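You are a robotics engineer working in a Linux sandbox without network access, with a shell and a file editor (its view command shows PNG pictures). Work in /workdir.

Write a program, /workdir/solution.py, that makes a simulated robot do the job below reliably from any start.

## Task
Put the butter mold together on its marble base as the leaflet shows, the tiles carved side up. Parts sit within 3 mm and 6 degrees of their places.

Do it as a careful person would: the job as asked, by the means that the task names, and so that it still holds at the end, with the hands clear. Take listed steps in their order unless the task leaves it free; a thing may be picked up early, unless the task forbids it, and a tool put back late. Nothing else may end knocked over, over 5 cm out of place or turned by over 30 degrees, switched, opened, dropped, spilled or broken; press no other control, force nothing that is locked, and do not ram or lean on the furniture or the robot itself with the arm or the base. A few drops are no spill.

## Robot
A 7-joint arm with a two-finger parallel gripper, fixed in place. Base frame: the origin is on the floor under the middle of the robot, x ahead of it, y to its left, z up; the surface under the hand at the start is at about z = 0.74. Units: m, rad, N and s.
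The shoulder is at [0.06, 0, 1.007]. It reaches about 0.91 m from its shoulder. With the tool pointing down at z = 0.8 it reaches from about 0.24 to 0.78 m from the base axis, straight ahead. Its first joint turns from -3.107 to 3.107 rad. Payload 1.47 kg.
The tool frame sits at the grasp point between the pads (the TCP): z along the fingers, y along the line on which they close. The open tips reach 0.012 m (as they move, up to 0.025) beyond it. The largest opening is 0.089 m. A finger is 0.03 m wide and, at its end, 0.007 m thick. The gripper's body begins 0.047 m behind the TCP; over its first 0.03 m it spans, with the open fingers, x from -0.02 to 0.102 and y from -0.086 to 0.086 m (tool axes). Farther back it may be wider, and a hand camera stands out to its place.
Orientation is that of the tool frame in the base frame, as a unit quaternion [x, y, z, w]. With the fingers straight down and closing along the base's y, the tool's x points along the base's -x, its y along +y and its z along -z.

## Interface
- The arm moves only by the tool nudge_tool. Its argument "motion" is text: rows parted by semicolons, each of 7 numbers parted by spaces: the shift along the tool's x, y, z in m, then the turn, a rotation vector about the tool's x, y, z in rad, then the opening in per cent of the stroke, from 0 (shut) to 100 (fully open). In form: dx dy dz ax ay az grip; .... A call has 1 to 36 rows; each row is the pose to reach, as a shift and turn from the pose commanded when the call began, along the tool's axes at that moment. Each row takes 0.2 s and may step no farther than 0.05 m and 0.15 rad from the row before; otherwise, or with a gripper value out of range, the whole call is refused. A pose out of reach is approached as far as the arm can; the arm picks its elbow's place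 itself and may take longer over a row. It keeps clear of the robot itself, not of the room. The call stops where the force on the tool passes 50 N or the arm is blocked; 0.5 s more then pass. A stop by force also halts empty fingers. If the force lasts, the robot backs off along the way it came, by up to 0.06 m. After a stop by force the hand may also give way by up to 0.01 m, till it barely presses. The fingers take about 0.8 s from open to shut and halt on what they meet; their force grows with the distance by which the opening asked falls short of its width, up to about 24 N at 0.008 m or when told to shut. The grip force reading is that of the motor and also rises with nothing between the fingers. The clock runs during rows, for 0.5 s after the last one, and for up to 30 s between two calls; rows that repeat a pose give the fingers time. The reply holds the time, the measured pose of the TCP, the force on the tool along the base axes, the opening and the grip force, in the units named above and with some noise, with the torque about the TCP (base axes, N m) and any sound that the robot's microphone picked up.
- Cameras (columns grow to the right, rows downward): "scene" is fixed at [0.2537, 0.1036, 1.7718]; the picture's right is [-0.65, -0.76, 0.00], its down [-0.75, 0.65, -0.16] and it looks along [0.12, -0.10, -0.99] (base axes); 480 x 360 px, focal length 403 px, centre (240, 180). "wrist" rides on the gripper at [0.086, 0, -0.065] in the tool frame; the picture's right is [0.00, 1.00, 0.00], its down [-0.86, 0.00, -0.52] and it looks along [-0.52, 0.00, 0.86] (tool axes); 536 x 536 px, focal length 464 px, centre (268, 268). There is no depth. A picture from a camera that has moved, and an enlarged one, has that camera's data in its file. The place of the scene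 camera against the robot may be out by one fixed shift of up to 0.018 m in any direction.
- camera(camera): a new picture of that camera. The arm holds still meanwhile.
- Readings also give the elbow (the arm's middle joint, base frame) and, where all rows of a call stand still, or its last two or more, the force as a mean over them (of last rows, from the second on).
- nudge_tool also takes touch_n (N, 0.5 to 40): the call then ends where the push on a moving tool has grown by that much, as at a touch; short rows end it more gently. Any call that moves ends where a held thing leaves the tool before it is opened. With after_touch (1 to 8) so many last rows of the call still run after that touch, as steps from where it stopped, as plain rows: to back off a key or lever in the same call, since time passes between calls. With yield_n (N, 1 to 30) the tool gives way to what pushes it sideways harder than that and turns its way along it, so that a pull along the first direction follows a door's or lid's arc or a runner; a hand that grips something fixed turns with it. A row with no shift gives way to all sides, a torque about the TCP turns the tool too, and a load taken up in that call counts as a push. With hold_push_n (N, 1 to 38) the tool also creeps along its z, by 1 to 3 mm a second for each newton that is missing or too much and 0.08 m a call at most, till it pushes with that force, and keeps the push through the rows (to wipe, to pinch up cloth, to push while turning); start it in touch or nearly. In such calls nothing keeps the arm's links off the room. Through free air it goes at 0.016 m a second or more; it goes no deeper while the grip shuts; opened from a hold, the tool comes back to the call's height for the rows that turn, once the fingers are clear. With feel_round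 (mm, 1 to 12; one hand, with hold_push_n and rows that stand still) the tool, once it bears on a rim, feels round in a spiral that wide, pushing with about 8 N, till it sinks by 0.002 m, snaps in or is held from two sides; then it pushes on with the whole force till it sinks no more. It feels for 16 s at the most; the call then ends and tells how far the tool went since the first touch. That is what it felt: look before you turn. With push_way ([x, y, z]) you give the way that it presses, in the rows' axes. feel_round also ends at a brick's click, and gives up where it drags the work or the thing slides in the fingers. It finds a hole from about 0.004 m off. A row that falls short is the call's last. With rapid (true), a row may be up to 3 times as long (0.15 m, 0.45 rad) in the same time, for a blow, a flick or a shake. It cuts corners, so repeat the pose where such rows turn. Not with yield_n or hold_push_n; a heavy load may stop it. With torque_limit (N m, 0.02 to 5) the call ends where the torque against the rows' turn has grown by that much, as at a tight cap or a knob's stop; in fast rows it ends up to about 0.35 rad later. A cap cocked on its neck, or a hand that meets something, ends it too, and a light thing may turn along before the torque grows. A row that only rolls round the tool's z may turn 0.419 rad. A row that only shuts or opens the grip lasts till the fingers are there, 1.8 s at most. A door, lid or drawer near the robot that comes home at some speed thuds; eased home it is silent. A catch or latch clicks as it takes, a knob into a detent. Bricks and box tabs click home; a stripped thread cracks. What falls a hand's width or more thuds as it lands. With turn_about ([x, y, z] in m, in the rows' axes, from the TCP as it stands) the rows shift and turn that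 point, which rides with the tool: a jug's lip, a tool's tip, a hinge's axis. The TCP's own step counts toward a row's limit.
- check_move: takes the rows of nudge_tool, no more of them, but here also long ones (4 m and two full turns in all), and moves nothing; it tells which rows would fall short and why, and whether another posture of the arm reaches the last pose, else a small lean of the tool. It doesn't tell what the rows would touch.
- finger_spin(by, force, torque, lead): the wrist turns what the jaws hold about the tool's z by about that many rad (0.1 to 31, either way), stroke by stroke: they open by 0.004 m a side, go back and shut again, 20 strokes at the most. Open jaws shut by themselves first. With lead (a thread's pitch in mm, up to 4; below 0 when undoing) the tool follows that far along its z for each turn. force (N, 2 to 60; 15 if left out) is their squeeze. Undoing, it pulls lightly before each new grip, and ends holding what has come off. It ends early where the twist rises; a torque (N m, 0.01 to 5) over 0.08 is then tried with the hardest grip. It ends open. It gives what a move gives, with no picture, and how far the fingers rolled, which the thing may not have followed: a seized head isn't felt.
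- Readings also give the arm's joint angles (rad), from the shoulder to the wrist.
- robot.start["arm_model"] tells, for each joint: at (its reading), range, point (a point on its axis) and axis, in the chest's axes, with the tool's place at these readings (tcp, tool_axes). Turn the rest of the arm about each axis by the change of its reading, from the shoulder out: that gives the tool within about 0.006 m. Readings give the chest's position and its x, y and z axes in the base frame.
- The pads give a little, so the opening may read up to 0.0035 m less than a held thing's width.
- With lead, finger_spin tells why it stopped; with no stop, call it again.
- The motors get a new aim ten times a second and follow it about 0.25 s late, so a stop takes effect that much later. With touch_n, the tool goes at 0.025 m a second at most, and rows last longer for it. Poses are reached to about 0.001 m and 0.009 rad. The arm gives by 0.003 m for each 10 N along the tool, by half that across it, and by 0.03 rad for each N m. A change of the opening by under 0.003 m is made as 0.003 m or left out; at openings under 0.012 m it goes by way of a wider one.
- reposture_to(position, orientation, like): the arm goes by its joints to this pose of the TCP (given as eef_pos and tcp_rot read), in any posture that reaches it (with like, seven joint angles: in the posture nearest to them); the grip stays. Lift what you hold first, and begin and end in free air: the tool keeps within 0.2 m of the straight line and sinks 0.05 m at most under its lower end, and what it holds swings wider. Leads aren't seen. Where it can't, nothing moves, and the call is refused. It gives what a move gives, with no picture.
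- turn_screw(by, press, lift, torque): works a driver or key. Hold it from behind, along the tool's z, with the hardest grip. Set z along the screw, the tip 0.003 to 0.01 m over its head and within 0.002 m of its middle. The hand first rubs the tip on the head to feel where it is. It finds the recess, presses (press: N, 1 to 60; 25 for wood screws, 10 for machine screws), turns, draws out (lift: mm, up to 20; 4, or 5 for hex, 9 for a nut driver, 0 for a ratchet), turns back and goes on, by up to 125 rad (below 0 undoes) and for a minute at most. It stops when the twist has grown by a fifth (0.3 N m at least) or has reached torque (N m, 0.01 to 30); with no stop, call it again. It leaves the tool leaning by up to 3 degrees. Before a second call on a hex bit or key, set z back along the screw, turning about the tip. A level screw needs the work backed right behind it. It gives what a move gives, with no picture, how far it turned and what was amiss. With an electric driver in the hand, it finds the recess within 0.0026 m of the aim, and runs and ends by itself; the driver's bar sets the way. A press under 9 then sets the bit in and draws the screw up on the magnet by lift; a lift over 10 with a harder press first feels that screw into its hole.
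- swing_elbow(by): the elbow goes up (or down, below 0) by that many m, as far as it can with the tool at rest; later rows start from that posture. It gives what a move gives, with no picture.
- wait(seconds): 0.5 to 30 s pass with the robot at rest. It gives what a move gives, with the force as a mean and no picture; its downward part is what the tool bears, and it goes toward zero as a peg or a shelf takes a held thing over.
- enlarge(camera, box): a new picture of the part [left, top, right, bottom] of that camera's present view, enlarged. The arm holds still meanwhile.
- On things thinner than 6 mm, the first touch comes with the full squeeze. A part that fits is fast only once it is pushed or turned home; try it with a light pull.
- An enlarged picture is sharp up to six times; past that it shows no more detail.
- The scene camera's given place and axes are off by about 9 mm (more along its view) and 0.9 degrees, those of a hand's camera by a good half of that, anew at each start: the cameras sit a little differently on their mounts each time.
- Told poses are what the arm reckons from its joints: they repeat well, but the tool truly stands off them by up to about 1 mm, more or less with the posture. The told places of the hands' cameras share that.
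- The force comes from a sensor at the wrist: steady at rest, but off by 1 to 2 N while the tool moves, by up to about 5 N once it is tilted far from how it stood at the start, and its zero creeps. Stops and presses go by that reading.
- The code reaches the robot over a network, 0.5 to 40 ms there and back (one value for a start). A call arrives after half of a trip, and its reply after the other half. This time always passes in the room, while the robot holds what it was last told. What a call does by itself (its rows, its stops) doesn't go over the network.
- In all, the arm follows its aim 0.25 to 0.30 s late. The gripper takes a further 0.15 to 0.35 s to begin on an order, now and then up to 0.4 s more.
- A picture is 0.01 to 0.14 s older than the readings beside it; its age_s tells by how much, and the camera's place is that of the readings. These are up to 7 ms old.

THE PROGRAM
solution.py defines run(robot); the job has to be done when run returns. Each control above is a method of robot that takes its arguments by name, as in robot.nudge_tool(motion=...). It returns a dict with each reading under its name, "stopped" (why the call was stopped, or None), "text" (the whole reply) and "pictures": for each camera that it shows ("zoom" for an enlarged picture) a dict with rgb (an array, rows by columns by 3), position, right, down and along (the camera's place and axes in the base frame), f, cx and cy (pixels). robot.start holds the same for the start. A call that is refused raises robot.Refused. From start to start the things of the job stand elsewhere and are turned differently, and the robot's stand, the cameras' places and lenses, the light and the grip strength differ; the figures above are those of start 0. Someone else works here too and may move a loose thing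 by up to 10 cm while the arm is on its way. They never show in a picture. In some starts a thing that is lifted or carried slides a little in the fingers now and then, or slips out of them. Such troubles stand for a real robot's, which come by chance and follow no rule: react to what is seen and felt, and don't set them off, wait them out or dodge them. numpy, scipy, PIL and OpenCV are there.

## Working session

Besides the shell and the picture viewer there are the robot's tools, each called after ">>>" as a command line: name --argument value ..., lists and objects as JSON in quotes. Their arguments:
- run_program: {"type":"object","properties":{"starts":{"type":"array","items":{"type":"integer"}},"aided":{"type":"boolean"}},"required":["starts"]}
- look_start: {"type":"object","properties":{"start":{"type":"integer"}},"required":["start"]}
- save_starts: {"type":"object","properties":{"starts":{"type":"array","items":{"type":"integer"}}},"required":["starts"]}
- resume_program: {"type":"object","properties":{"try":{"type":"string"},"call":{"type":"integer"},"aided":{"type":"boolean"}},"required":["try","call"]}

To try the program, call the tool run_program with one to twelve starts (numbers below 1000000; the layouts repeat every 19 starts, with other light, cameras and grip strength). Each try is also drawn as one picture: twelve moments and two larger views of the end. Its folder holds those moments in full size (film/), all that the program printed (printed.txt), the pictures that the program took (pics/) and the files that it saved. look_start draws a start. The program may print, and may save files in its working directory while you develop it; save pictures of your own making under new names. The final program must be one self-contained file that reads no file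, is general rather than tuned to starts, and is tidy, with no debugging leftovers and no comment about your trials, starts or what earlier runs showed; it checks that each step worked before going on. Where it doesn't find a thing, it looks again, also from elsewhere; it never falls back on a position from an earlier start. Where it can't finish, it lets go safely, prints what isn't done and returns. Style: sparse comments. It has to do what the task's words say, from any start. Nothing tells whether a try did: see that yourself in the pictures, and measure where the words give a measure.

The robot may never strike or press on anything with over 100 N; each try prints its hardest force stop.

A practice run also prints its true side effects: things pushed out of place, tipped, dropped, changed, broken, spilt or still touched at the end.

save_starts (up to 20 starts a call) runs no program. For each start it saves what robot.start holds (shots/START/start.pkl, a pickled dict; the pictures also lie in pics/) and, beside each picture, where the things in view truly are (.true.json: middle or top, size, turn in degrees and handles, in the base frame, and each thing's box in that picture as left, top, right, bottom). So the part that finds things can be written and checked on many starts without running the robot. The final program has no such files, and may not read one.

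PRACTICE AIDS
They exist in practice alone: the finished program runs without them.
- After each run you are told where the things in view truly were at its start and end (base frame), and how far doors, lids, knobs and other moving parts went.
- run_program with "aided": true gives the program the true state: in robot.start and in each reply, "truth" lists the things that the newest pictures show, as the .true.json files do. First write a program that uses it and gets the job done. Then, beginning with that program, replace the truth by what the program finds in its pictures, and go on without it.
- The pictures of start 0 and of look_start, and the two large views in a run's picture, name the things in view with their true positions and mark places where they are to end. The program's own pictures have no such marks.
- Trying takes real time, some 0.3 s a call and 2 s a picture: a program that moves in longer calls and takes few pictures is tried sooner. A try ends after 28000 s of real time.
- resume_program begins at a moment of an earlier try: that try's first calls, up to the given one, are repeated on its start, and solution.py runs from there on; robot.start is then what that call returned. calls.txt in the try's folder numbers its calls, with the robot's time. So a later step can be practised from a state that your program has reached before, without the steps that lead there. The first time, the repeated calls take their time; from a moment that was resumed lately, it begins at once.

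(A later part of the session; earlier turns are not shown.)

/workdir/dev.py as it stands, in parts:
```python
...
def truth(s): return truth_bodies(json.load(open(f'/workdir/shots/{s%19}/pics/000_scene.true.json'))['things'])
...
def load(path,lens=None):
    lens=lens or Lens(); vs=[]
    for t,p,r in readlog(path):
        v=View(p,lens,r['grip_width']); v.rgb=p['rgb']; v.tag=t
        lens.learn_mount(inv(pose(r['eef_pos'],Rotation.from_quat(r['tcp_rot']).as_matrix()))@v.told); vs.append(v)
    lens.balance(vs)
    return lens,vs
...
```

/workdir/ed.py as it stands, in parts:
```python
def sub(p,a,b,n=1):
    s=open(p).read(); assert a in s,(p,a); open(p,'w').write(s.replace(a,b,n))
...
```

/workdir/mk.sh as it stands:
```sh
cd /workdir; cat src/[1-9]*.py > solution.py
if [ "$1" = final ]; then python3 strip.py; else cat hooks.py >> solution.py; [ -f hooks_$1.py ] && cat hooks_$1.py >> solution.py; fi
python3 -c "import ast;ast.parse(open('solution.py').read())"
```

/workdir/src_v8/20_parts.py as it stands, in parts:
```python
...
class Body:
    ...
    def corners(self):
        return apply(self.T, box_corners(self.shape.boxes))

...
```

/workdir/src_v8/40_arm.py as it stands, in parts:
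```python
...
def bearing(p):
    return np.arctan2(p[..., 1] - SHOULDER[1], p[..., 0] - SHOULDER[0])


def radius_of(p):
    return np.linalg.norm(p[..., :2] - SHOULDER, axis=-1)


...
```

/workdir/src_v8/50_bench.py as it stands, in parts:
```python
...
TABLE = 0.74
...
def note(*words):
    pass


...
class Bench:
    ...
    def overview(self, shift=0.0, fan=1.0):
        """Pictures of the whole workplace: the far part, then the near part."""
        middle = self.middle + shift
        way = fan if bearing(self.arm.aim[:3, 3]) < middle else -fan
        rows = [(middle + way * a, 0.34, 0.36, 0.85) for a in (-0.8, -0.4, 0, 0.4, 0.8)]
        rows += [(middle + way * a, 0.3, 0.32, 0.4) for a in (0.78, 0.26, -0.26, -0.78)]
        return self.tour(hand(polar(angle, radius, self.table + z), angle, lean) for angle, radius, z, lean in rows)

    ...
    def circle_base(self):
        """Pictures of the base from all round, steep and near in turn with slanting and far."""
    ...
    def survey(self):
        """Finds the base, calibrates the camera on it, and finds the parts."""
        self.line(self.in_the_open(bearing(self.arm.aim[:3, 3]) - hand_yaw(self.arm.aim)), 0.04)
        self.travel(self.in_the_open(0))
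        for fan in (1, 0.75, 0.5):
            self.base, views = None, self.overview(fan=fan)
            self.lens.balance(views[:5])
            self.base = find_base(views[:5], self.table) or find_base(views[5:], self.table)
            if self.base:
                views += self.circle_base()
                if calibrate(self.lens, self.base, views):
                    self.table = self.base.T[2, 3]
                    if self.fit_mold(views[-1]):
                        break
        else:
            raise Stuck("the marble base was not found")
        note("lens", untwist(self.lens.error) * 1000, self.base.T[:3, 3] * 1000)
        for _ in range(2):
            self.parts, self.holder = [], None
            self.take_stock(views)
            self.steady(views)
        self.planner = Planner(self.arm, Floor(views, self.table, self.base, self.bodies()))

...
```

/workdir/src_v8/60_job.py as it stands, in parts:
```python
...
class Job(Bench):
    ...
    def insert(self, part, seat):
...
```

```bash
cd /workdir && sh mk.sh && cat src/30_vision.py && python3 - <<'EOF'
import glob
from PIL import Image
fs=sorted(glob.glob('runs/032_start159/pics/*_wrist.png'))[1:13]
W=Image.new('RGB',(4*400,3*400))
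for i,f in enumerate(fs): W.paste(Image.open(f).resize((400,400)),(i%4*400,i//4*400))
W.save('v/a.png')
EOF
```

```text
# ---------------------------------------------------------------- pictures and edge fitting

SPREADS = (3.0, 2.0, 1.4, 1.2)


def sample(image, uv):
    uv = np.asarray(uv, np.float32)
    flat = uv.reshape(1, -1, 2)
    parts = [cv2.remap(image, flat[:, i:i + 30000], None, cv2.INTER_LINEAR, borderMode=cv2.BORDER_REPLICATE)[0]
             for i in range(0, flat.shape[1], 30000)]
    return np.concatenate(parts or [np.zeros(0)]).reshape(uv.shape[:-1] + image.shape[2:])


def disc(radius):
    return cv2.getStructuringElement(cv2.MORPH_ELLIPSE, (2 * radius + 1,) * 2)


def edge_field(image):
    """Edge strength from 0 to 1, with twice the angle of the edge's normal as its phase."""
    gx, gy = (cv2.Sobel(image, cv2.CV_32F, i, 1 - i, scale=0.25) for i in (1, 0))
    field = (gx * gx - gy * gy).sum(2) + 2j * (gx * gy).sum(2)
    size = np.abs(field) + 1e-6
    return (field / size * np.tanh(np.sqrt(size) / (image.mean(2) + 20) / 0.15)).astype(np.complex64)


def direction_bins(field, slack):
    """Edge strength from 0 to 255 in eight directions, widened by some pixels."""
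    size = np.abs(field) + 1e-6
    layers = (size * np.maximum((field * np.exp(-0.25j * np.pi * k)).real / size, 0) ** 3 for k in range(8))
    return np.array([cv2.GaussianBlur(cv2.dilate(np.uint8(255 * m), disc(slack)), (0, 0), 1.0) for m in layers])


def direction_of(normal):
    return np.round(np.arctan2(normal[:, 1], normal[:, 0]) * 8 / np.pi).astype(int) % 8


class Lens:
    """What is learnt about the wrist camera: its place on the tool, its error, the table's colour."""

    def __init__(self):
        self.mount, self.error, self.white = np.eye(4), np.eye(4), np.zeros(2)
        self._mounts = []

    def learn_mount(self, mount):
        self._mounts.append(mount)
        mean = np.mean(self._mounts, 0)
        self.mount = pose(mean[:3, 3], nearest_rotation(mean[:3, :3]))

    def balance(self, views):
        chroma = np.concatenate([v.chroma[::6, ::6].reshape(-1, 2) for v in views])
        light = np.concatenate([v.image[::6, ::6].max(2).ravel() for v in views])
        usable = light < 250
        self.white = np.median(chroma[usable & (light > np.median(light[usable]))], 0)


class View:
    def __init__(self, picture, lens, opening):
        self.lens, self.f = lens, picture["f"]
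        self.middle = np.array([picture["cx"], picture["cy"]]) - 0.5
        axes = np.stack([picture["right"], picture["down"], picture["along"]], 1)
        self.told = pose(picture["position"], nearest_rotation(axes))
        self.image = cv2.GaussianBlur(np.asarray(picture["rgb"], np.float32), (0, 0), 0.7)
        self.size = np.array(self.image.shape[1::-1])
        self.hand_shape = hand_shape(opening)
        self.hand_shape.boxes = self.hand_shape.boxes[:6]

    @property
    def T(self):
        return self.told @ self.lens.error

    @property
    def tool(self):
        return self.told @ inv(self.lens.mount)

    @property
    def fingers(self):
        return Body("hand", self.tool, self.hand_shape)

    @property
    def chroma(self):
        return -np.diff(np.log(cv2.GaussianBlur(self.image, (0, 0), 0.7) + 3), axis=2)

    @cached_property
    def wood(self):
        a, b = np.moveaxis(self.chroma - self.lens.white, 2, 0)
        return np.clip((np.minimum(a + b, 3 * a) - 0.2) / 0.2, 0, 1).astype(np.float32)

    @cached_property
    def bins(self):
        return direction_bins(edge_field(self.image), 2)

    def hide(self, load):
        """Counts a held part, given in the tool frame, as a piece of the fingers."""
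        corners = load.corners
        self.hand_shape.boxes = np.r_[self.hand_shape.boxes, np.stack([corners.min(1), corners.max(1)], 1)]

    def project(self, points):
        P = apply(inv(self.T), points)
        return P[..., :2] / np.maximum(P[..., 2:], 1e-3) * self.f + self.middle

    def shows(self, points, blockers=(), border=4):
        uv, eye = self.project(points), self.T[:3, 3]
        seen = ((uv > border) & (uv < self.size - 1 - border)).all(1)
        for body, grow in [(b, 0.4 * MM) for b in blockers] + [(self.fingers, 1.5 * MM)]:
            back = inv(body.T)
            seen[seen] = ~body.shape.hides(apply(back, eye), apply(back, points[seen]), grow)
        return seen

    def mask(self, bodies):
        """1 where neither the fingers nor these bodies cover the picture."""
        free = np.ones(self.image.shape[:2], np.uint8)
        for body in list(bodies) + [self.fingers]:
            for corners in apply(body.T, box_corners(body.shape.boxes + [[-2 * MM], [2 * MM]])):
                uv = np.clip(self.project(corners), -4000, 4000)
                cv2.fillConvexPoly(free, cv2.convexHull(uv.astype(np.int32)), 0)
        return free

    def outline(self, bodies, blockers=()):
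        """Visible edge points of the bodies, their pixels and the edges' normals in the picture."""
        points, along = [], []
        for body in bodies:
            eye = apply(inv(body.T), self.T[:3, 3])
            P, D = body.shape.contour(eye)
            keep = ~body.shape.hides(eye, P, -0.15 * MM)
            P, D = apply(body.T, P[keep]), D[keep] @ body.T[:3, :3].T
            keep = self.shows(P, [b for b in list(bodies) + list(blockers) if b is not body])
            points.append(P[keep])
            along.append(D[keep])
        points, along = np.concatenate(points), np.concatenate(along)
        uv = self.project(points)
        tangent = unit(self.project(points + 1e-4 * along) - uv)
        return points, uv, np.c_[-tangent[:, 1], tangent[:, 0]]

    def match(self, uv, normal, spread):
        """Offsets in pixels to the likeliest edge along each normal, and whether there is one."""
        steps = np.arange(-np.ceil(2 * spread + 1), np.ceil(2 * spread + 1) + 0.1, 0.5)
        line = uv[:, None] + normal[:, None] * steps[None, :, None]
        across = np.c_[-normal[:, 1], normal[:, 0]][:, None]
        profile = sum(sample(self.image, line + s * across) for s in (-1.5, 0, 1.5)) / 3
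        slope = np.linalg.norm(profile[:, 2:] - profile[:, :-2], axis=2)
        left, mid, right, steps = slope[:, :-2], slope[:, 1:-1], slope[:, 2:], steps[2:-2]
        contrast = mid / (profile[:, 2:-2].mean(2) + 20)
        peak = (mid >= right) & (mid > left) & (contrast > 0.035)
        merit = peak * np.minimum(contrast, 0.2) * np.exp(-(steps / spread) ** 2 / 2)
        best = np.arange(len(uv)), merit.argmax(1)
        a, b, c = left[best], mid[best], right[best]
        return steps[best[1]] + 0.25 * (a - c) / np.minimum(a - 2 * b + c, -1e-9), merit[best] > 0.003

    def jacobian(self, points, normal, frame):
        """How far the edge points move along their normals for a small twist in the frame."""
        P = apply(inv(self.T), points)
        g = np.c_[normal, -(normal * P[:, :2]).sum(1) / P[:, 2]] * self.f / P[:, 2:]
        g = g @ self.T[:3, :3].T @ frame[:3, :3]
        return np.c_[g, np.cross(apply(inv(frame), points), g)]


def moved(bodies, D):
    return [Body(b.kind, D @ b.T, b.shape) for b in bodies]


def search(bodies, views, frame, reach, blockers=()):
    """The twist in the frame, on a grid within reach, that best lays the bodies' edges on the pictures'."""
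    sets = []
    for view in views:
        points, _, normal = view.outline(bodies, blockers)
        if len(points) >= 10:
            pick = np.linspace(0, len(points) - 1, min(len(points), 160)).astype(int)
            sets.append((view, points[pick], normal[pick]))
    if not sets:
        return np.eye(4)
    rate = np.max([np.percentile(np.abs(v.jacobian(P, n, frame)), 85, axis=0) for v, P, n in sets], 0)
    counts = np.ceil(np.array(reach) * rate / 3.5).astype(int)
    while np.prod(2 * counts + 1.0) > 25000:
        counts[counts.argmax()] -= 1
    grid = np.stack(np.meshgrid(*[np.linspace(-r, r, 2 * c + 1) if c else [0.0] for r, c in zip(reach, counts)]), -1)
    grid = grid.reshape(-1, 6)
    turns = Rotation.from_rotvec(grid[:, 3:]).as_matrix().astype(np.float32)
    score = np.zeros(len(grid))
    for (view, points, normal), i in product(sets, range(0, len(grid), 2000)):
        C, batch = (inv(view.T) @ frame).astype(np.float32), slice(i, i + 2000)
        P = apply(inv(frame), points).astype(np.float32) @ (C[:3, :3] @ turns[batch]).transpose(0, 2, 1)
        P += apply(C, grid[batch, :3]).astype(np.float32)[:, None]
        uv = np.clip(P[..., :2] / P[..., 2:] * view.f + view.middle + 0.5, 0, view.size - 1).astype(int)
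        score[batch] += view.bins[direction_of(normal), uv[..., 1], uv[..., 0]].sum(1)
    score *= 1 - 0.04 * np.linalg.norm(grid / np.maximum(reach, 1e-9), axis=1)
    return frame @ twist(grid[score.argmax()]) @ inv(frame)


class Fit:
    """Moves the bodies as one until their edges lie on those in the pictures.

    sigma is the uncertainty of their pose as a twist in the frame; D is the move found, support the share of
    their visible edge points that then lie on an edge, count the number of those points; cross_support counts
    only the edges that run across the picture.
    """

    def __init__(self, bodies, views, frame, sigma, blockers=(), reach=None, spreads=SPREADS):
        D = np.eye(4) if reach is None else search(bodies, views, frame, reach, blockers)
        prior = np.diag(1 / np.square(sigma))
        for spread in spreads + (None,):
            H, b, hits = np.zeros((6, 6)), np.zeros(6), [np.zeros((0, 2), bool)]
            for view in views:
                points, uv, normal = view.outline(moved(bodies, D), blockers)
                if len(points) < 10:
                    continue
                offset, found = view.match(uv, normal, spread or 1.0)
                hits.append(np.c_[found & (np.abs(offset) < 0.9), np.abs(normal[:, 1]) > 0.9])
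                J = view.jacobian(points, normal, frame)
                weight = found / (1 + (offset / (0.35 * (spread or 1.0))) ** 2) * min(1, 300 / len(points)) / 2
                H += J.T @ (J * weight[:, None])
                b += J.T @ (weight * np.where(found, offset, 0))
            if spread:
                step = np.linalg.solve(H + prior, b - prior @ untwist(inv(frame) @ D @ frame))
                D = frame @ twist(step) @ inv(frame) @ D
        hits, across = np.concatenate(hits).T
        self.D, self.information, self.count = D, H, len(hits)
        self.support, self.cross_support = hits.sum() / max(len(hits), 1), hits[across].sum() / (across.sum() + 4)
        self.twist = untwist(inv(frame) @ D @ frame)


def calibrate(lens, base, views):
    """Solves for the camera's error and the base's pose from pictures of the base."""
    for reach in ([0.012, 0.012, 0, 0, 0, 0.03], None):
        seen = []
        for view in views:
            frame = shifted(base.T, Z * SLAB_TOP * MM)
            fit = Fit([base], [view], frame, [0.02, 0.02, 0.01, 0.03, 0.03, 0.05], reach=reach)
            if fit.support > 0.45 and fit.count > 200:
                cover = np.linalg.inv(fit.information + np.eye(6)) + np.diag([0.3 * MM] * 3 + [0.0012] * 3) ** 2
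                seen.append((view, inv(view.T) @ fit.D @ frame, np.linalg.cholesky(np.linalg.inv(cover)).T))
        if len(seen) < 4:
            return False

        def misfit(x):
            rows = [W @ untwist(inv(frame @ twist(x[6:])) @ v.told @ twist(x[:6]) @ T) for v, T, W in seen]
            level = (frame @ twist(x[6:]))[2, :2] / 0.002
            return np.r_[np.concatenate(rows), x[:3] / 0.006, x[3:6] / 0.012, level]

        x = least_squares(misfit, np.r_[untwist(lens.error), np.zeros(6)], loss="soft_l1", x_scale=MM).x
        lens.error, top = twist(x[:6]), frame @ twist(x[6:])
        base.T = upright(*top[:3, 3] - Z * SLAB_TOP * MM, heading(top))
    return True
```

View /workdir/v/a.png

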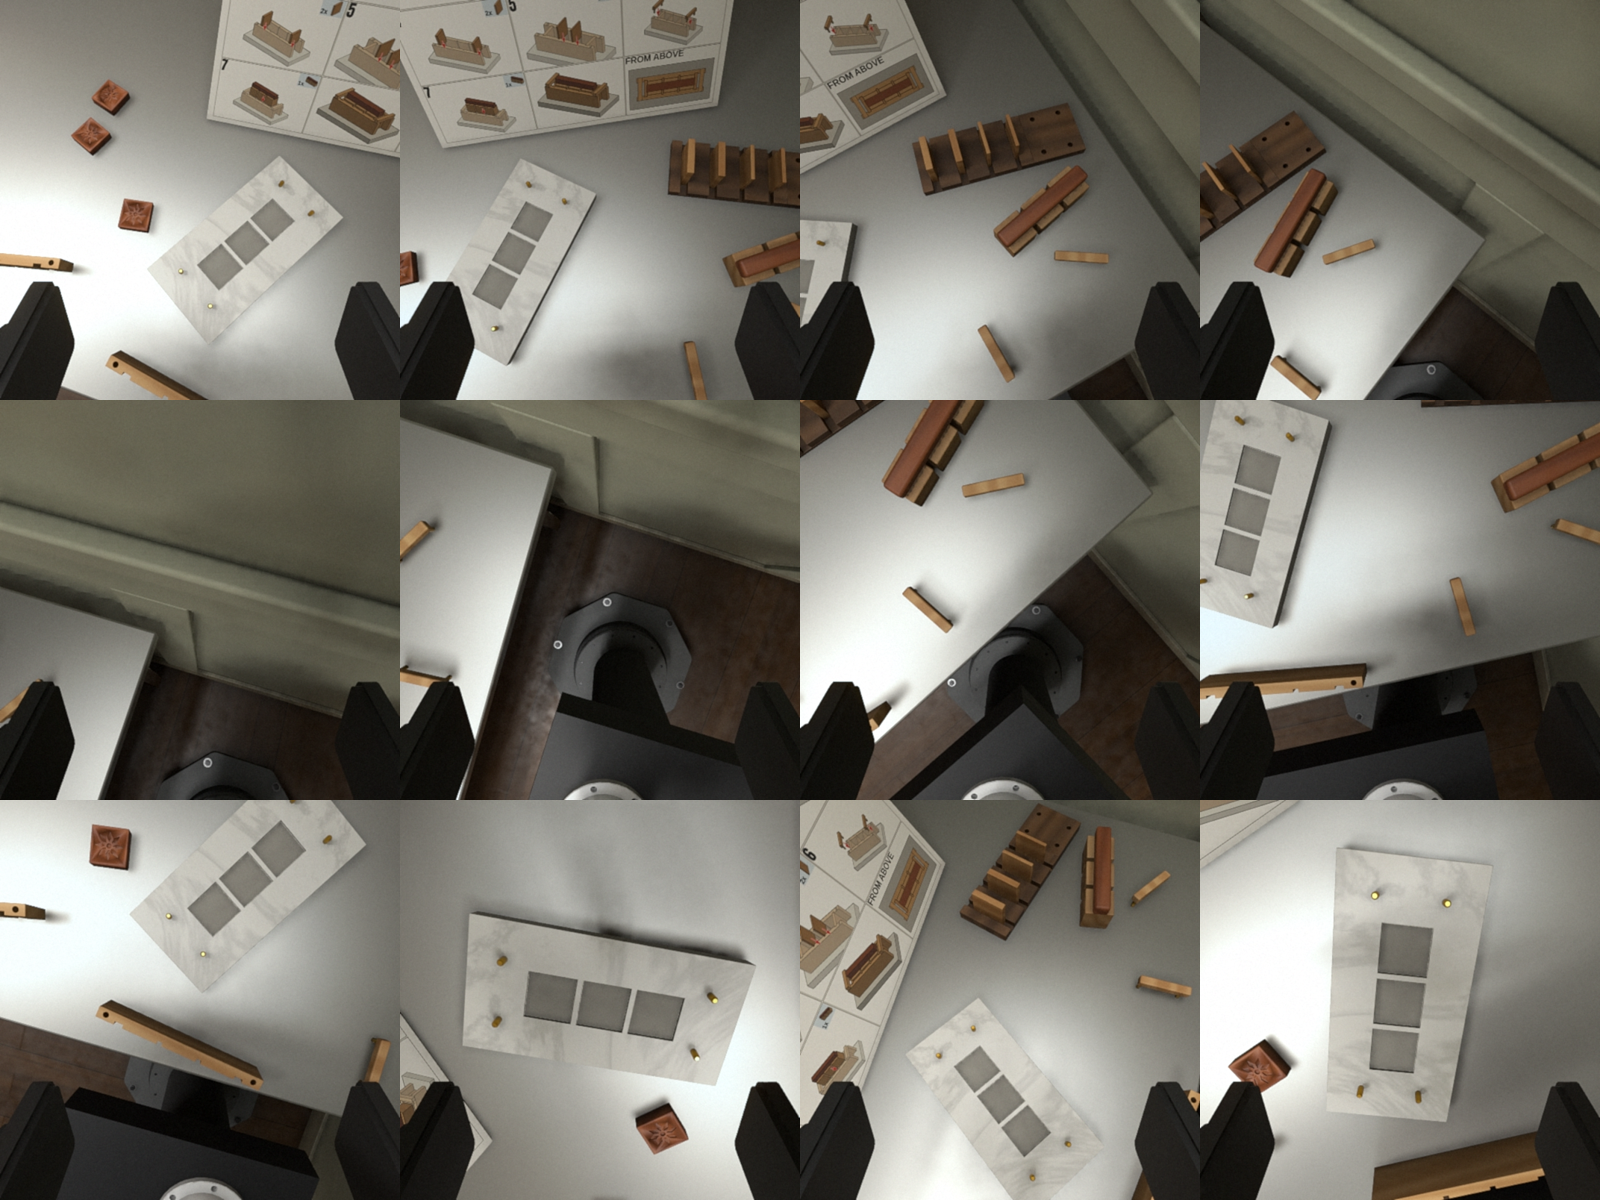

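>>> run_program --starts '[159]'

```text
start 159: the program ran to its end; ended at 410 s after 200 calls; force stops 0; side effects: none; picture: runs/033_start159/film.png
truly, at the start (base frame, m): marble mold base middle [0.488, 0.079, 0.758], turned 149.0 degrees; carved tile middle [0.48, 0.233, 0.748], turned 100.0 degrees; carved tile middle [0.573, 0.341, 0.748], turned 67.0 degrees; carved tile middle [0.644, 0.339, 0.748], turned -18.0 degrees; grooved side middle [0.365, 0.387, 0.764], turned -77.0 degrees; grooved side middle [0.292, 0.095, 0.764], turned -99.0 degrees; end board middle [0.593, -0.162, 0.769], turned -101.0 degrees; end board middle [0.585, -0.202, 0.769], turned -101.0 degrees; thin divider middle [0.577, -0.241, 0.769], turned -101.0 degrees; thin divider middle [0.569, -0.28, 0.769], turned -101.0 degrees; pinned clamp middle [0.33, -0.132, 0.755], turned 94.0 degrees; pinned clamp middle [0.38, -0.28, 0.755], turned 149.0 degrees; triple presser middle [0.458, -0.265, 0.769], turned 104.0 degrees
truly, at the end (base frame, m): marble mold base middle [0.488, 0.079, 0.758], turned 149.0 degrees; carved tile middle [0.447, 0.103, 0.767], turned 59.0 degrees; carved tile middle [0.529, 0.055, 0.767], turned -30.0 degrees; carved tile middle [0.488, 0.08, 0.767], turned -31.0 degrees; grooved side middle [0.365, 0.387, 0.764], turned -77.0 degrees; grooved side middle [0.503, 0.103, 0.786], turned -31.0 degrees; end board middle [0.593, -0.162, 0.769], turned -101.0 degrees; end board middle [0.585, -0.202, 0.769], turned -101.0 degrees; thin divider middle [0.577, -0.241, 0.769], turned -101.0 degrees; thin divider middle [0.569, -0.28, 0.769], turned -101.0 degrees; pinned clamp middle [0.33, -0.132, 0.755], turned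 94.0 degrees; pinned clamp middle [0.38, -0.28, 0.755], turned 149.0 degrees; triple presser middle [0.458, -0.265, 0.769], turned 104.0 degrees; leaflet middle [0.77, -0.013, 0.873], turned -85.0 degrees; slotted holder middle [0.573, -0.26, 0.748], turned -101.0 degrees
truly, parts that move: red mailer right inner wall turns from 90 (shut) to 0 (open) degrees: 0 at the start, 0 to 0 on the way, 0 at the end; red mailer right wall top turns from 90 (shut) to 0 (open) degrees: 0 at the start, 0 to 0 on the way, 0 at the end; red mailer right lid wing turns from 90 (shut) to 0 (open) degrees: 0 at the start, 0 to 0 on the way, 0 at the end
Not finished, because the next grooved side was not found. Still to be placed: 1 x grooved side, 2 x end board, 2 x thin divider, 2 x pinned clamp, 1 x triple presser.
```

```bash
cd /workdir && cat > /tmp/mid.py <<'EOF'
exec(open('/workdir/dev.py').read())
import os
rows={}
for d in glob.glob('runs/*_start*'):
    s=int(d.split('start')[1].split('_')[0])
    f=d+'/pics/000_scene.json'
    if not os.path.exists(f) or s in rows: continue
    c=json.load(open(f)); eye,ax=np.array(c['position']),np.array(c['along'])
    w=json.load(open(d+'/pics/000_wrist.json'))
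    aim=eye+ax*(0.74-eye[2])/ax[2]
    rows[s]=(eye,aim,np.array(w['position']))
for lay in range(19):
    bs=truth(lay); pts=np.concatenate([b.corners.reshape(-1,3) for b in bs])
    ang=np.arctan2(pts[:,1],pts[:,0]); base=[b for b in bs if b.kind=='base'][0]
    print(lay,'lo %.2f hi %.2f mid %.2f base %.2f r %.2f-%.2f'%(ang.min(),ang.max(),(ang.min()+ang.max())/2,bearing(base.centre),radius_of(pts).min(),radius_of(pts).max()),'| aim',' '.join('%d:%.2f'%(s,bearing(r[1])) for s,r in sorted(rows.items()) if s%19==lay), '| hand',' '.join('%.2f'%bearing(r[2]) for s,r in sorted(rows.items()) if s%19==lay))
print(rows[159], rows.get(7))
EOF
python3 /tmp/mid.py; cat runs/033_start159/notes.txt | head -30
```

```text
0 lo -0.66 hi 0.89 mid 0.11 base 0.01 r 0.23-0.65 | aim 38:-0.08 57:-0.14 76:-0.11 95:-0.03 114:-0.02 133:0.14 152:-0.08 | hand 0.83 -0.23 -0.85 -0.86 -0.75 -0.50 0.69
1 lo 0.03 hi 1.58 mid 0.80 base 1.03 r 0.35-0.77 | aim 39:0.92 58:0.99 77:0.96 96:0.87 115:0.98 134:0.99 153:0.98 | hand 0.16 1.80 1.59 0.27 0.23 -0.03 1.84
2 lo 0.13 hi 1.40 mid 0.76 base 1.06 r 0.34-0.84 | aim 40:0.95 78:0.91 97:0.99 116:1.00 135:0.94 154:0.86 | hand 0.81 0.28 0.85 0.18 1.88 1.60
3 lo 0.10 hi 1.41 mid 0.75 base 0.92 r 0.35-0.75 | aim 41:0.71 79:0.77 98:0.49 117:0.83 136:0.84 155:0.82 | hand 1.25 0.57 1.51 1.34 0.29 0.69
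4 lo -0.79 hi 0.80 mid 0.01 base -0.05 r 0.18-0.69 | aim 42:0.03 61:-0.43 80:-0.00 99:-0.25 118:-0.12 156:-0.09 | hand -1.03 0.31 -1.13 0.33 -1.33 0.28
5 lo -0.35 hi 0.97 mid 0.31 base 0.24 r 0.20-0.69 | aim 43:0.27 81:0.11 100:0.21 119:0.20 157:0.26 | hand 0.68 0.41 0.07 -0.44 -0.37
6 lo -0.97 hi 0.82 mid -0.08 base -0.16 r 0.27-0.64 | aim 44:-0.15 82:-0.18 101:-0.13 120:-0.19 139:-0.27 158:-0.28 | hand 0.05 -0.99 -0.40 -0.27 0.49 -0.19
7 lo -0.71 hi 0.96 mid 0.13 base 0.18 r 0.21-0.70 | aim 45:0.13 83:0.11 102:0.06 121:0.17 159:-0.48 | hand -1.04 -0.84 0.38 -0.53 0.36
8 lo -0.76 hi 0.76 mid -0.00 base -0.02 r 0.22-0.63 | aim 46:-0.03 84:-0.15 103:-0.08 122:-0.16 141:-0.06 160:0.06 | hand -0.10 -0.28 -0.37 -0.73 0.08 -0.78
9 lo -0.77 hi 0.91 mid 0.07 base 0.07 r 0.18-0.60 | aim 47:0.07 85:0.15 123:0.01 161:0.11 | hand 0.72 0.05 -1.26 -1.23
10 lo -1.12 hi 0.64 mid -0.24 base -0.12 r 0.21-0.67 | aim 48:-0.27 86:-0.36 124:-0.46 | hand -1.10 -0.81 0.07
11 lo 0.07 hi 1.35 mid 0.71 base 0.79 r 0.33-0.74 | aim 49:0.66 87:0.64 106:0.61 125:0.64 | hand 1.05 0.18 0.13 0.89
12 lo 0.21 hi 1.55 mid 0.88 base 0.91 r 0.34-0.84 | aim 50:0.96 69:0.91 88:0.91 107:0.99 126:0.90 | hand 1.02 1.62 0.27 0.35 0.30
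13 lo -0.86 hi 0.77 mid -0.05 base 0.06 r 0.25-0.59 | aim 51:-0.06 89:-0.13 108:-0.12 127:-0.23 | hand 0.63 0.17 -0.65 0.44
14 lo -0.78 hi 0.64 mid -0.07 base -0.13 r 0.25-0.74 | aim 90:-0.09 109:-0.11 128:-0.09 147:-0.24 | hand 0.27 -0.20 0.21 -1.20
15 lo 0.07 hi 1.62 mid 0.84 base 0.99 r 0.31-0.85 | aim 53:1.02 91:1.03 110:1.03 129:0.91 | hand 1.48 0.23 0.61 1.11
16 lo 0.09 hi 1.39 mid 0.74 base 0.91 r 0.37-0.78 | aim 54:0.77 92:0.78 111:0.77 130:0.77 | hand 0.51 0.44 1.64 0.56
17 lo 0.38 hi 1.51 mid 0.95 base 1.06 r 0.32-0.82 | aim 55:1.00 93:0.98 112:0.95 131:0.95 | hand 0.24 1.20 1.78 0.73
18 lo 0.21 hi 1.52 mid 0.87 base 0.99 r 0.39-0.80 | aim 56:0.88 94:0.87 113:0.86 132:0.92 151:1.01 | hand 1.62 -0.16 0.92 -0.07 -0.02
(array([-0.2 ,  1.08,  1.13]), array([ 0.82, -0.4 ,  0.74]), array([0.3 , 0.09, 1.12])) None
[-1]   elbow [ 0.2 -0.3 -0.6  2.  -0.2  1.4  0.2] [-0.5 -0.3 -0.   1.9 -0.   1.5  0. ] 
[12]   elbow [ 0.9 -0.2 -0.7  2.3 -0.   0.9 -0.6] [ 0.2 -0.2  0.   2.2  0.1  1.  -0.7] 
[15] lens [-0.7 -2.7 -2.7 -0.2 -6.5  0.6] [488.3  80.3 739.8]
[15]   found side [291.8  95.5 764.2] up [-0. -0.  1.] 0.98
[15]   found presser [ 458.2 -264.8  768.6] up [-0. -0.  1.] 0.91
[15]   found end [ 585.5 -200.9  768.3] up [0. 0. 1.] 0.9
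[15]   found end [ 592.9 -161.   769.1] up [-0. -0.  1.] 0.82
[15]   found divider [ 577.8 -240.3  768.2] up [-0.  0.  1.] 0.87
[15]   found divider [ 569.8 -279.4  768.3] up [ 0. -0.  1.] 0.85
[15]   found tile [573.7 342.5 747.2] up [ 0. -0.  1.] 0.99
[15]   found tile [644.2 340.4 747.5] up [-0. -0.  1.] 0.97
[15]   found tile [480.1 234.7 747.7] up [ 0. -0.  1.] 0.95
[15]   found clamp [ 330.3 -131.4  753.8] up [0. 0. 1.] 0.87
[15]   found clamp [ 380.8 -279.8  754.5] up [0. 0. 1.] 0.83
[15]   found side [291.6  95.5 763.8] up [ 0. -0.  1.] 0.98
[15]   found presser [ 458.3 -264.8  768.5] up [-0. -0.  1.] 0.91
[15]   found end [ 585.4 -200.8  768.6] up [-0.  0.  1.] 0.9
[15]   found end [ 592.8 -161.   769.4] up [-0. -0.  1.] 0.84
[15]   found divider [ 577.7 -240.3  768.2] up [-0.  0.  1.] 0.87
[15]   found divider [ 569.7 -279.3  768.5] up [ 0. -0.  1.] 0.87
[15]   found tile [573.8 342.5 747.1] up [-0. -0.  1.] 1.0
[15]   found tile [644.2 340.4 747.6] up [ 0. -0.  1.] 0.97
[15]   found tile [480.1 234.8 747.7] up [ 0. -0.  1.] 0.95
[15]   found clamp [ 380.8 -279.8  754.5] up [-0.  0.  1.] 0.86
[15]   found clamp [ 330.3 -131.4  754.1] up [0. 0. 1.] 0.86
[15]   hunt side 1 None
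[26]   elbow [ 1.3 -0.6 -0.5  2.3 -0.4  1.4 -1.5] [ 0.7 -0.5  0.   2.2 -0.1  1.4 -1.8] 
[27]   hunt side 3 None
[36]   elbow [ 1.3 -0.6 -0.5  2.3 -0.4  1.4 -1.5] [ 0.7 -0.5  0.   2.2 -0.1  1.4 -1.8] 
[39] tile [644.2 340.4 747.6] seat 1 cost 0.3 lean 0 > -0 +z +z w41 t 186.0
```

View /workdir/runs/032_start159/pics/000_scene.png

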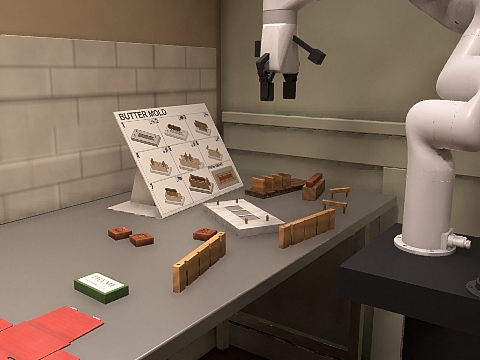

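```bash
cd /workdir && cat >> /tmp/mid.py <<'EOF'
cams={}
for d in glob.glob('runs/*_start*')+glob.glob('shots/*'):
    s=int(d.split('start')[1].split('_')[0]) if 'start' in d else int(d.split('/')[1])
    f=d+'/pics/000_scene.json'
    if os.path.exists(f): c=json.load(open(f)); cams[s]=np.array(c['position']),np.array(c['along'])
base={l:[b for b in truth(l) if b.kind=='base'][0].centre for l in range(19)}
print(len(cams))
for h in (0.74,0.76,0.78,0.8,0.82,0.84,0.86,0.88,0.9):
    e=np.array([bearing(eye+ax*(h-eye[2])/ax[2])-bearing(base[s%19]) for s,(eye,ax) in cams.items()])
    print(h,'mean %.2f sd %.3f min %.2f max %.2f'%(e.mean(),e.std(),e.min(),e.max()))
print(np.sort([np.degrees(np.arcsin(-ax[2])) for eye,ax in cams.values()])[:20])
def est(eye,ax,h,r0,w):
    t=np.linspace(0.3,2.5,221); P=eye+t[:,None]*ax
    return bearing(P[((P[:,2]-h)**2+w*(radius_of(P)-r0)**2).argmin()])
for h in (0.76,0.8,0.82,0.84):
  for w in (0.05,0.15,0.4):
    e=np.array([est(eye,ax,h,0.52,w)-bearing(base[s%19]) for s,(eye,ax) in cams.items()])
    print(h,w,'mean %.2f sd %.3f min %.2f max %.2f'%(e.mean(),e.std(),e.min(),e.max()))
EOF
python3 /tmp/mid.py | tail -24; grep -n "self.middle" src/[4-6]*.py
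```

```text
(array([-0.2 ,  1.08,  1.13]), array([ 0.82, -0.4 ,  0.74]), array([0.3 , 0.09, 1.12])) None
114
0.74 mean -0.09 sd 0.106 min -0.67 max 0.12
0.76 mean -0.08 sd 0.100 min -0.61 max 0.14
0.78 mean -0.07 sd 0.096 min -0.54 max 0.15
0.8 mean -0.06 sd 0.095 min -0.46 max 0.17
0.82 mean -0.05 sd 0.099 min -0.39 max 0.18
0.84 mean -0.04 sd 0.107 min -0.40 max 0.22
0.86 mean -0.02 sd 0.120 min -0.42 max 0.28
0.88 mean -0.01 sd 0.138 min -0.43 max 0.36
0.9 mean 0.00 sd 0.160 min -0.44 max 0.44
[12.22 22.89 25.93 34.92 35.32 35.42 38.   38.42 39.93 40.3  40.55 41.58 42.06 44.02 46.87 46.99 50.45 54.   65.56 66.23]
0.76 0.05 mean -0.08 sd 0.096 min -0.51 max 0.14
0.76 0.15 mean -0.08 sd 0.094 min -0.43 max 0.14
0.76 0.4 mean -0.08 sd 0.094 min -0.36 max 0.13
0.8 0.05 mean -0.06 sd 0.093 min -0.40 max 0.17
0.8 0.15 mean -0.06 sd 0.092 min -0.38 max 0.17
0.8 0.4 mean -0.07 sd 0.091 min -0.37 max 0.16
0.82 0.05 mean -0.05 sd 0.097 min -0.39 max 0.18
0.82 0.15 mean -0.05 sd 0.097 min -0.39 max 0.18
0.82 0.4 mean -0.06 sd 0.095 min -0.38 max 0.17
0.84 0.05 mean -0.04 sd 0.106 min -0.40 max 0.22
0.84 0.15 mean -0.04 sd 0.105 min -0.40 max 0.22
0.84 0.4 mean -0.05 sd 0.102 min -0.40 max 0.20
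src/50_bench.py:33:        self.middle = bearing(eye + axis * (self.table - eye[2]) / axis[2])
src/50_bench.py:116:        return hand(polar(self.middle, 0.4, self.table + 0.33), self.middle - roll)
src/50_bench.py:195:        middle = self.middle + shift
```

```bash
cd /workdir && python3 - <<'EOF'
import sys; sys.path.insert(0,'/workdir')
from ed import *
sub(B,'''        self.middle = bearing(eye + axis * (self.table - eye[2]) / axis[2])
''','''        sight = eye + np.outer(np.arange(0.3, 2.5, 0.01), axis)
        self.middle = bearing(sight[np.hypot(sight[:, 2] - TABLE - 0.06, 0.4 * (radius_of(sight) - 0.52)).argmin()])
''')
sub(B,'''            if self.base:
                views += self.circle_base()
''','''            if self.base:
                guess, self.middle = self.middle, bearing(self.base.centre)
                if abs(guess - self.middle) > 0.2:
                    note("  RECENTRED", guess, self.middle)
                    views = self.overview()
                views += self.circle_base()
''')
EOF
sed -n 22,36p src/50_bench.py; cat src/10_geom.py | sed -n 1,110p; cat src/40_arm.py
```

```text
class Bench:
    """What stands where, and the moves and pictures that tell it."""

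    def __init__(self, robot):
        self.robot, self.arm, self.lens = robot, Arm(robot), Lens()
        self.table, self.base, self.holder, self.parts, self.planner = TABLE, None, None, [], None
        self.held, self.hold, self.grasp, self.held_width = None, None, None, 0.0
        self.headroom = 0.058
        eye, axis = (np.array(robot.start["pictures"]["scene"][key]) for key in ("position", "along"))
        sight = eye + np.outer(np.arange(0.3, 2.5, 0.01), axis)
        self.middle = bearing(sight[np.hypot(sight[:, 2] - TABLE - 0.06, 0.4 * (radius_of(sight) - 0.52)).argmin()])

    def bodies(self, *but):
"""Assembles the butter mold: model-based vision with the wrist camera, guarded insertions."""
from contextlib import suppress
from functools import cached_property, lru_cache
from itertools import permutations, product

import cv2
import numpy as np
from scipy.ndimage import label
from scipy.optimize import least_squares
from scipy.spatial.transform import Rotation

MM = 0.001
X, Y, Z = np.eye(3)


# ---------------------------------------------------------------- geometry

def first(items):
    return items[0]


def wrap(a):
    return (a + np.pi) % (2 * np.pi) - np.pi


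def rot(v):
    return cv2.Rodrigues(np.asarray(v, float))[0]


def rotvec(R):
    return Rotation.from_matrix(R).as_rotvec()


def nearest_rotation(M):
    U, _, V = np.linalg.svd(M)
    return U @ V


def pose(p=(0, 0, 0), R=None):
    T = np.eye(4)
    T[:3, 3] = p
    if R is not None:
        T[:3, :3] = R
    return T


def upright(x, y, z, yaw=0.0):
    return pose((x, y, z), rot(Z * yaw))


def inv(T):
    return pose(-T[:3, :3].T @ T[:3, 3], T[:3, :3].T)


def apply(T, points):
    return np.asarray(points) @ T[:3, :3].T + T[:3, 3]


def twist(v):
    return pose(v[:3], rot(v[3:6]))


def untwist(T):
    return np.r_[T[:3, 3], rotvec(T[:3, :3])]


def shifted(T, d):
    return pose(T[:3, 3] + d, T[:3, :3])


def unit(v):
    return v / np.maximum(np.linalg.norm(v, axis=-1, keepdims=True), 1e-12)


def heading(T):
    return np.arctan2(T[1, 0], T[0, 0])


def box_corners(boxes):
    return boxes[:, np.array([[i, j, k] for i in (0, 1) for j in (0, 1) for k in (0, 1)]), np.arange(3)]


def lattice(lo, hi, step, inset=0.0):
    rows = [np.linspace(a + inset, b - inset, int((b - a) / step) + 2) for a, b in zip(lo, hi)]
    return np.stack(np.meshgrid(*rows, indexing="ij"), -1).reshape(-1, len(rows))


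class Shape:
    """A rigid body, given in mm, as solid boxes and as points along the edges that show in a picture."""

    def __init__(self, step=1.7, least=1):
        self.step, self.least, self._rows, self._boxes, self._cores = step, least, [], [], []

    def edge(self, a, b, n1, n2, radius=0.0, kind=0, margin=0.8):
        a, b = np.array(a, float), np.array(b, float)
        length = np.linalg.norm(b - a)
        along = (b - a) / length
        count = max(self.least, int(length / self.step + 0.371))
        for s in margin + (length - 2 * margin) * (np.arange(count) + 0.5) / count:
            self._rows.append(np.r_[(a + s * along) * MM, along, n1, n2, radius * MM, kind])

    def solid(self, lo, hi, rounding=0.0):
        self._boxes.append(np.array([lo, hi], float) * MM)
        self._cores.append(np.array([np.add(lo, rounding), np.subtract(hi, rounding)]) * MM)

    def box(self, lo, hi, radius=0.0):
        self.solid(lo, hi, 0.3 * radius)
        ends = np.array([np.array(lo) + radius, np.array(hi) - radius], float)
        for k in range(3):
            i, j = (k + 1) % 3, (k + 2) % 3

# ---------------------------------------------------------------- arm

STROKE = 0.0889
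GIVE = 0.0003
SHOULDER = np.array([0.06, 0.0])


def hand(p, yaw, lean=0.0):
    """Tool pose with the fingers down, x along yaw, the tips swung towards x by lean."""
    c, s = np.cos(yaw), np.sin(yaw)
    return pose(p, np.array([[c, s, 0], [s, -c, 0], [0, 0, -1.0]]) @ rot(Y * lean))


def hand_yaw(T):
    return np.arctan2(T[..., 1, 0] + T[..., 0, 1], T[..., 0, 0] - T[..., 1, 1])


def hand_lean(T):
    return np.arctan2(T[..., 2, 0], -T[..., 2, 2])


def bearing(p):
    return np.arctan2(p[..., 1] - SHOULDER[1], p[..., 0] - SHOULDER[0])


def radius_of(p):
    return np.linalg.norm(p[..., :2] - SHOULDER, axis=-1)


def wrist_of(T):
    return T[..., :3, 3] - 0.27 * T[..., :3, 2]


def polar(angle, radius, z):
    return np.array([SHOULDER[0] + radius * np.cos(angle), SHOULDER[1] + radius * np.sin(angle), z])


class Arm:
    """Keeps track of the commanded pose and turns poses in the base frame into rows."""

    def __init__(self, robot):
        self.robot, self.reading, self.opening = robot, robot.start, STROKE
        self.aim = self.measured()
        model = robot.start["arm_model"]
        chest = np.array(robot.start["chest position"])
        self.q0, self.limits = np.array(model["at"]), np.array(model["range"])
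        self.pivots, self.axes = np.array(model["point"]) + chest, unit(np.array(model["axis"]))
        self.tool0 = pose(model["tcp"] + chest, nearest_rotation(np.array(model["tool_axes"]).T))

    def measured(self):
        return pose(self.reading["eef_pos"], Rotation.from_quat(self.reading["tcp_rot"]).as_matrix())

    @property
    def width(self):
        return self.reading["grip_width"]

    @property
    def force(self):
        return np.array(self.reading["force"])

    def forward(self, q):
        T, axes, pivots = np.eye(4), [], []
        for axis, pivot, angle in zip(self.axes, self.pivots, q - self.q0):
            axes.append(T[:3, :3] @ axis)
            pivots.append(apply(T, pivot))
            R = rot(axis * angle)
            T = T @ pose(pivot - R @ pivot, R)
        T = T @ self.tool0
        return T, np.vstack([np.cross(axes, T[:3, 3] - pivots).T, np.array(axes).T]), np.array(pivots)

    def joints(self, T):
        """Elbow-up joint angles for a tool pose, or None where it is out of reach."""
        angle = bearing(T[:3, 3] - 0.15 * T[:3, 2])
        q = np.array([angle, 0.3, 0.0, 1.9, 0.0, 0.9, wrap(angle - hand_yaw(T))])
        free = [0, 1, 3, 4, 5, 6]
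        for _ in range(30):
            now, J, _ = self.forward(q)
            error = np.r_[T[:3, 3] - now[:3, 3], rotvec(T[:3, :3] @ now[:3, :3].T)]
            if np.abs(error).max() < 3e-4:
                q[6] = wrap(q[6])
                return q if np.all((q > self.limits[:, 0]) & (q < self.limits[:, 1])) else None
            J = J[:, free]
            step = J.T @ np.linalg.solve(J @ J.T + 2e-5 * np.eye(6), error)
            q[free] += step * min(1, 0.4 / np.abs(step).max())
        return None

    def strain(self, T):
        """By how much a pose turns the wrist towards flipping over or folding against the forearm."""
        q = self.joints(T)
        return np.inf if q is None else max(0.25 - q[5], q[5] - 1.9, abs(q[4]) - 1.7, 0)

    def send(self, path, **options):
        """Run through the poses; returns why the arm stopped early, or None."""
        percent = np.clip(100 * self.opening / STROKE, 0, 100)
        for i in range(0, len(path), 36):
            part = path[i:i + 36]
            rows = (" ".join("%.6f" % v for v in untwist(inv(self.aim) @ T)) + " %.1f" % percent for T in part)
            self.reading = self.robot.nudge_tool(motion="; ".join(rows), **options)
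            self.aim = part[-1]
            if self.reading["stopped"]:
                self.aim = self.measured()
                return self.reading["stopped"]
        return None

    def between(self, A, B, step):
        d = untwist(inv(A) @ B)
        count = int(max(np.linalg.norm(d[:3]) / step, np.linalg.norm(d[3:]) / 0.142)) + 1
        return [A @ twist(d * k / count) for k in range(1, count + 1)]

    def reposture(self, q):
        self.reading = self.robot.reposture_to(position=self.aim[:3, 3].tolist(), like=q.tolist(),
                                               orientation=Rotation.from_matrix(self.aim[:3, :3]).as_quat().tolist())
        self.resume()

    def resume(self):
        """In free air: takes the measured pose for the commanded one where the two have drifted apart."""
        drift = untwist(inv(self.aim) @ self.measured())
        if np.linalg.norm(drift[:3]) > 0.0015 or np.linalg.norm(drift[3:]) > 0.012:
            self.aim = self.measured()

    def unload(self, free):
        """Comes up by as much as the arm has given under its push."""
        self.aim = shifted(self.measured(), -Z * GIVE * max(self.force[2] - free, 0))
        self.send([shifted(self.aim, Z * np.round(GIVE * max(self.force[2] - free, 0) / MM) * MM)] * 2)

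    def aim_for(self, want, now, point=np.zeros(3)):
        """The pose to command, in steps that the motors can make, to bring a point of the tool from now to want."""
        turn = rotvec(want[:3, :3] @ now[:3, :3].T)
        R = rot(np.where(np.abs(turn) > 0.0062, turn, 0))
        step = apply(want, point) - R @ now[:3, :3] @ point - now[:3, 3]
        step = np.where(np.abs(step) > 0.58 * MM, np.round(step / MM) * MM, 0)
        return pose(self.aim[:3, 3] + step, R @ self.aim[:3, :3])

    def sweep(self, A, B, dip, straighten):
        """Poses along an arc about the shoulder, drawn in by dip midway; the wrist turns as its joint allows."""
        a0, a1 = bearing(A[:3, 3]), bearing(B[:3, 3])
        y0, y1 = hand_yaw(A), hand_yaw(B)
        q = self.joints(B)
        roll = wrap(a1 - y1) if q is None else q[6]
        turn = a1 - a0 - roll + self.reading["joint angles"][6]
        turn += wrap(y1 - y0 - turn)
        t0, t1 = (rotvec(hand(0, y)[:3, :3].T @ T[:3, :3]) for y, T in ((y0, A), (y1, B)))
        r0, r1 = radius_of(A[:3, 3]), radius_of(B[:3, 3])
        length = np.linalg.norm([(a1 - a0) * max(r0, r1), abs(r1 - r0) + np.pi * dip, B[2, 3] - A[2, 3]])
        bend = np.linalg.norm(t0) + np.linalg.norm(t1) if straighten else np.linalg.norm(t1 - t0)
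        count = int(max(length / 0.04, (abs(turn) + bend) * (1.5 if dip else 1) / 0.14)) + 1
        path = []
        for u in np.arange(1, count + 1) / count:
            r, v = r0 + (r1 - r0) * u, u * u * (3 - 2 * u) if dip else u
            r = max(r - dip * np.sin(np.pi * u), min(r, 0.32))
            p = polar(a0 + (a1 - a0) * u, r, A[2, 3] + (B[2, 3] - A[2, 3]) * u)
            tilt = t0 * max(1 - 3 * u, 0) + t1 * max(3 * u - 2, 0) if straighten else t0 + (t1 - t0) * v
            path.append(hand(p, y0 + turn * v) @ pose(R=rot(tilt)))
        return path

    def grip(self, opening):
        self.opening = opening
        self.send([self.aim])
```

>>> save_starts --starts '[200,201,202,203,204,205,206,207,208,209,210,211,212,213,214,215,216,217,218,219]'

```text
shots/200: start.pkl, pics/000_scene.true.json, pics/000_wrist.true.json
shots/201: start.pkl, pics/000_scene.true.json, pics/000_wrist.true.json
shots/202: start.pkl, pics/000_scene.true.json, pics/000_wrist.true.json
shots/203: start.pkl, pics/000_scene.true.json, pics/000_wrist.true.json
shots/204: start.pkl, pics/000_scene.true.json, pics/000_wrist.true.json
shots/205: start.pkl, pics/000_scene.true.json, pics/000_wrist.true.json
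shots/206: start.pkl, pics/000_scene.true.json, pics/000_wrist.true.json
shots/207: start.pkl, pics/000_scene.true.json, pics/000_wrist.true.json
shots/208: start.pkl, pics/000_scene.true.json, pics/000_wrist.true.json
shots/209: start.pkl, pics/000_scene.true.json, pics/000_wrist.true.json
shots/210: start.pkl, pics/000_scene.true.json, pics/000_wrist.true.json
shots/211: start.pkl, pics/000_scene.true.json, pics/000_wrist.true.json
shots/212: start.pkl, pics/000_scene.true.json, pics/000_wrist.true.json
shots/213: start.pkl, pics/000_scene.true.json, pics/000_wrist.true.json
shots/214: start.pkl, pics/000_scene.true.json, pics/000_wrist.true.json
shots/215: start.pkl, pics/000_scene.true.json, pics/000_wrist.true.json
shots/216: start.pkl, pics/000_scene.true.json, pics/000_wrist.true.json
shots/217: start.pkl, pics/000_scene.true.json, pics/000_wrist.true.json
shots/218: start.pkl, pics/000_scene.true.json, pics/000_wrist.true.json
shots/219: start.pkl, pics/000_scene.true.json, pics/000_wrist.true.json
```

>>> save_starts --starts '[220,221,222,223,224,225,226,227,228,229,230,231,232,233,234,235,236,237,238,239]'

```text
shots/220: start.pkl, pics/000_scene.true.json, pics/000_wrist.true.json
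shots/221: start.pkl, pics/000_scene.true.json, pics/000_wrist.true.json
shots/222: start.pkl, pics/000_scene.true.json, pics/000_wrist.true.json
shots/223: start.pkl, pics/000_scene.true.json, pics/000_wrist.true.json
shots/224: start.pkl, pics/000_scene.true.json, pics/000_wrist.true.json
shots/225: start.pkl, pics/000_scene.true.json, pics/000_wrist.true.json
shots/226: start.pkl, pics/000_scene.true.json, pics/000_wrist.true.json
shots/227: start.pkl, pics/000_scene.true.json, pics/000_wrist.true.json
shots/228: start.pkl, pics/000_scene.true.json, pics/000_wrist.true.json
shots/229: start.pkl, pics/000_scene.true.json, pics/000_wrist.true.json
shots/230: start.pkl, pics/000_scene.true.json, pics/000_wrist.true.json
shots/231: start.pkl, pics/000_scene.true.json, pics/000_wrist.true.json
shots/232: start.pkl, pics/000_scene.true.json, pics/000_wrist.true.json
shots/233: start.pkl, pics/000_scene.true.json, pics/000_wrist.true.json
shots/234: start.pkl, pics/000_scene.true.json, pics/000_wrist.true.json
shots/235: start.pkl, pics/000_scene.true.json, pics/000_wrist.true.json
shots/236: start.pkl, pics/000_scene.true.json, pics/000_wrist.true.json
shots/237: start.pkl, pics/000_scene.true.json, pics/000_wrist.true.json
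shots/238: start.pkl, pics/000_scene.true.json, pics/000_wrist.true.json
shots/239: start.pkl, pics/000_scene.true.json, pics/000_wrist.true.json
```

>>> save_starts --starts '[240,241,242,243,244,245,246,247,248,249,250,251,252,253,254,255,256,257,258,259]'

```text
shots/240: start.pkl, pics/000_scene.true.json, pics/000_wrist.true.json
shots/241: start.pkl, pics/000_scene.true.json, pics/000_wrist.true.json
shots/242: start.pkl, pics/000_scene.true.json, pics/000_wrist.true.json
shots/243: start.pkl, pics/000_scene.true.json, pics/000_wrist.true.json
shots/244: start.pkl, pics/000_scene.true.json, pics/000_wrist.true.json
shots/245: start.pkl, pics/000_scene.true.json, pics/000_wrist.true.json
shots/246: start.pkl, pics/000_scene.true.json, pics/000_wrist.true.json
shots/247: start.pkl, pics/000_scene.true.json, pics/000_wrist.true.json
shots/248: start.pkl, pics/000_scene.true.json, pics/000_wrist.true.json
shots/249: start.pkl, pics/000_scene.true.json, pics/000_wrist.true.json
shots/250: start.pkl, pics/000_scene.true.json, pics/000_wrist.true.json
shots/251: start.pkl, pics/000_scene.true.json, pics/000_wrist.true.json
shots/252: start.pkl, pics/000_scene.true.json, pics/000_wrist.true.json
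shots/253: start.pkl, pics/000_scene.true.json, pics/000_wrist.true.json
shots/254: start.pkl, pics/000_scene.true.json, pics/000_wrist.true.json
shots/255: start.pkl, pics/000_scene.true.json, pics/000_wrist.true.json
shots/256: start.pkl, pics/000_scene.true.json, pics/000_wrist.true.json
shots/257: start.pkl, pics/000_scene.true.json, pics/000_wrist.true.json
shots/258: start.pkl, pics/000_scene.true.json, pics/000_wrist.true.json
shots/259: start.pkl, pics/000_scene.true.json, pics/000_wrist.true.json
```

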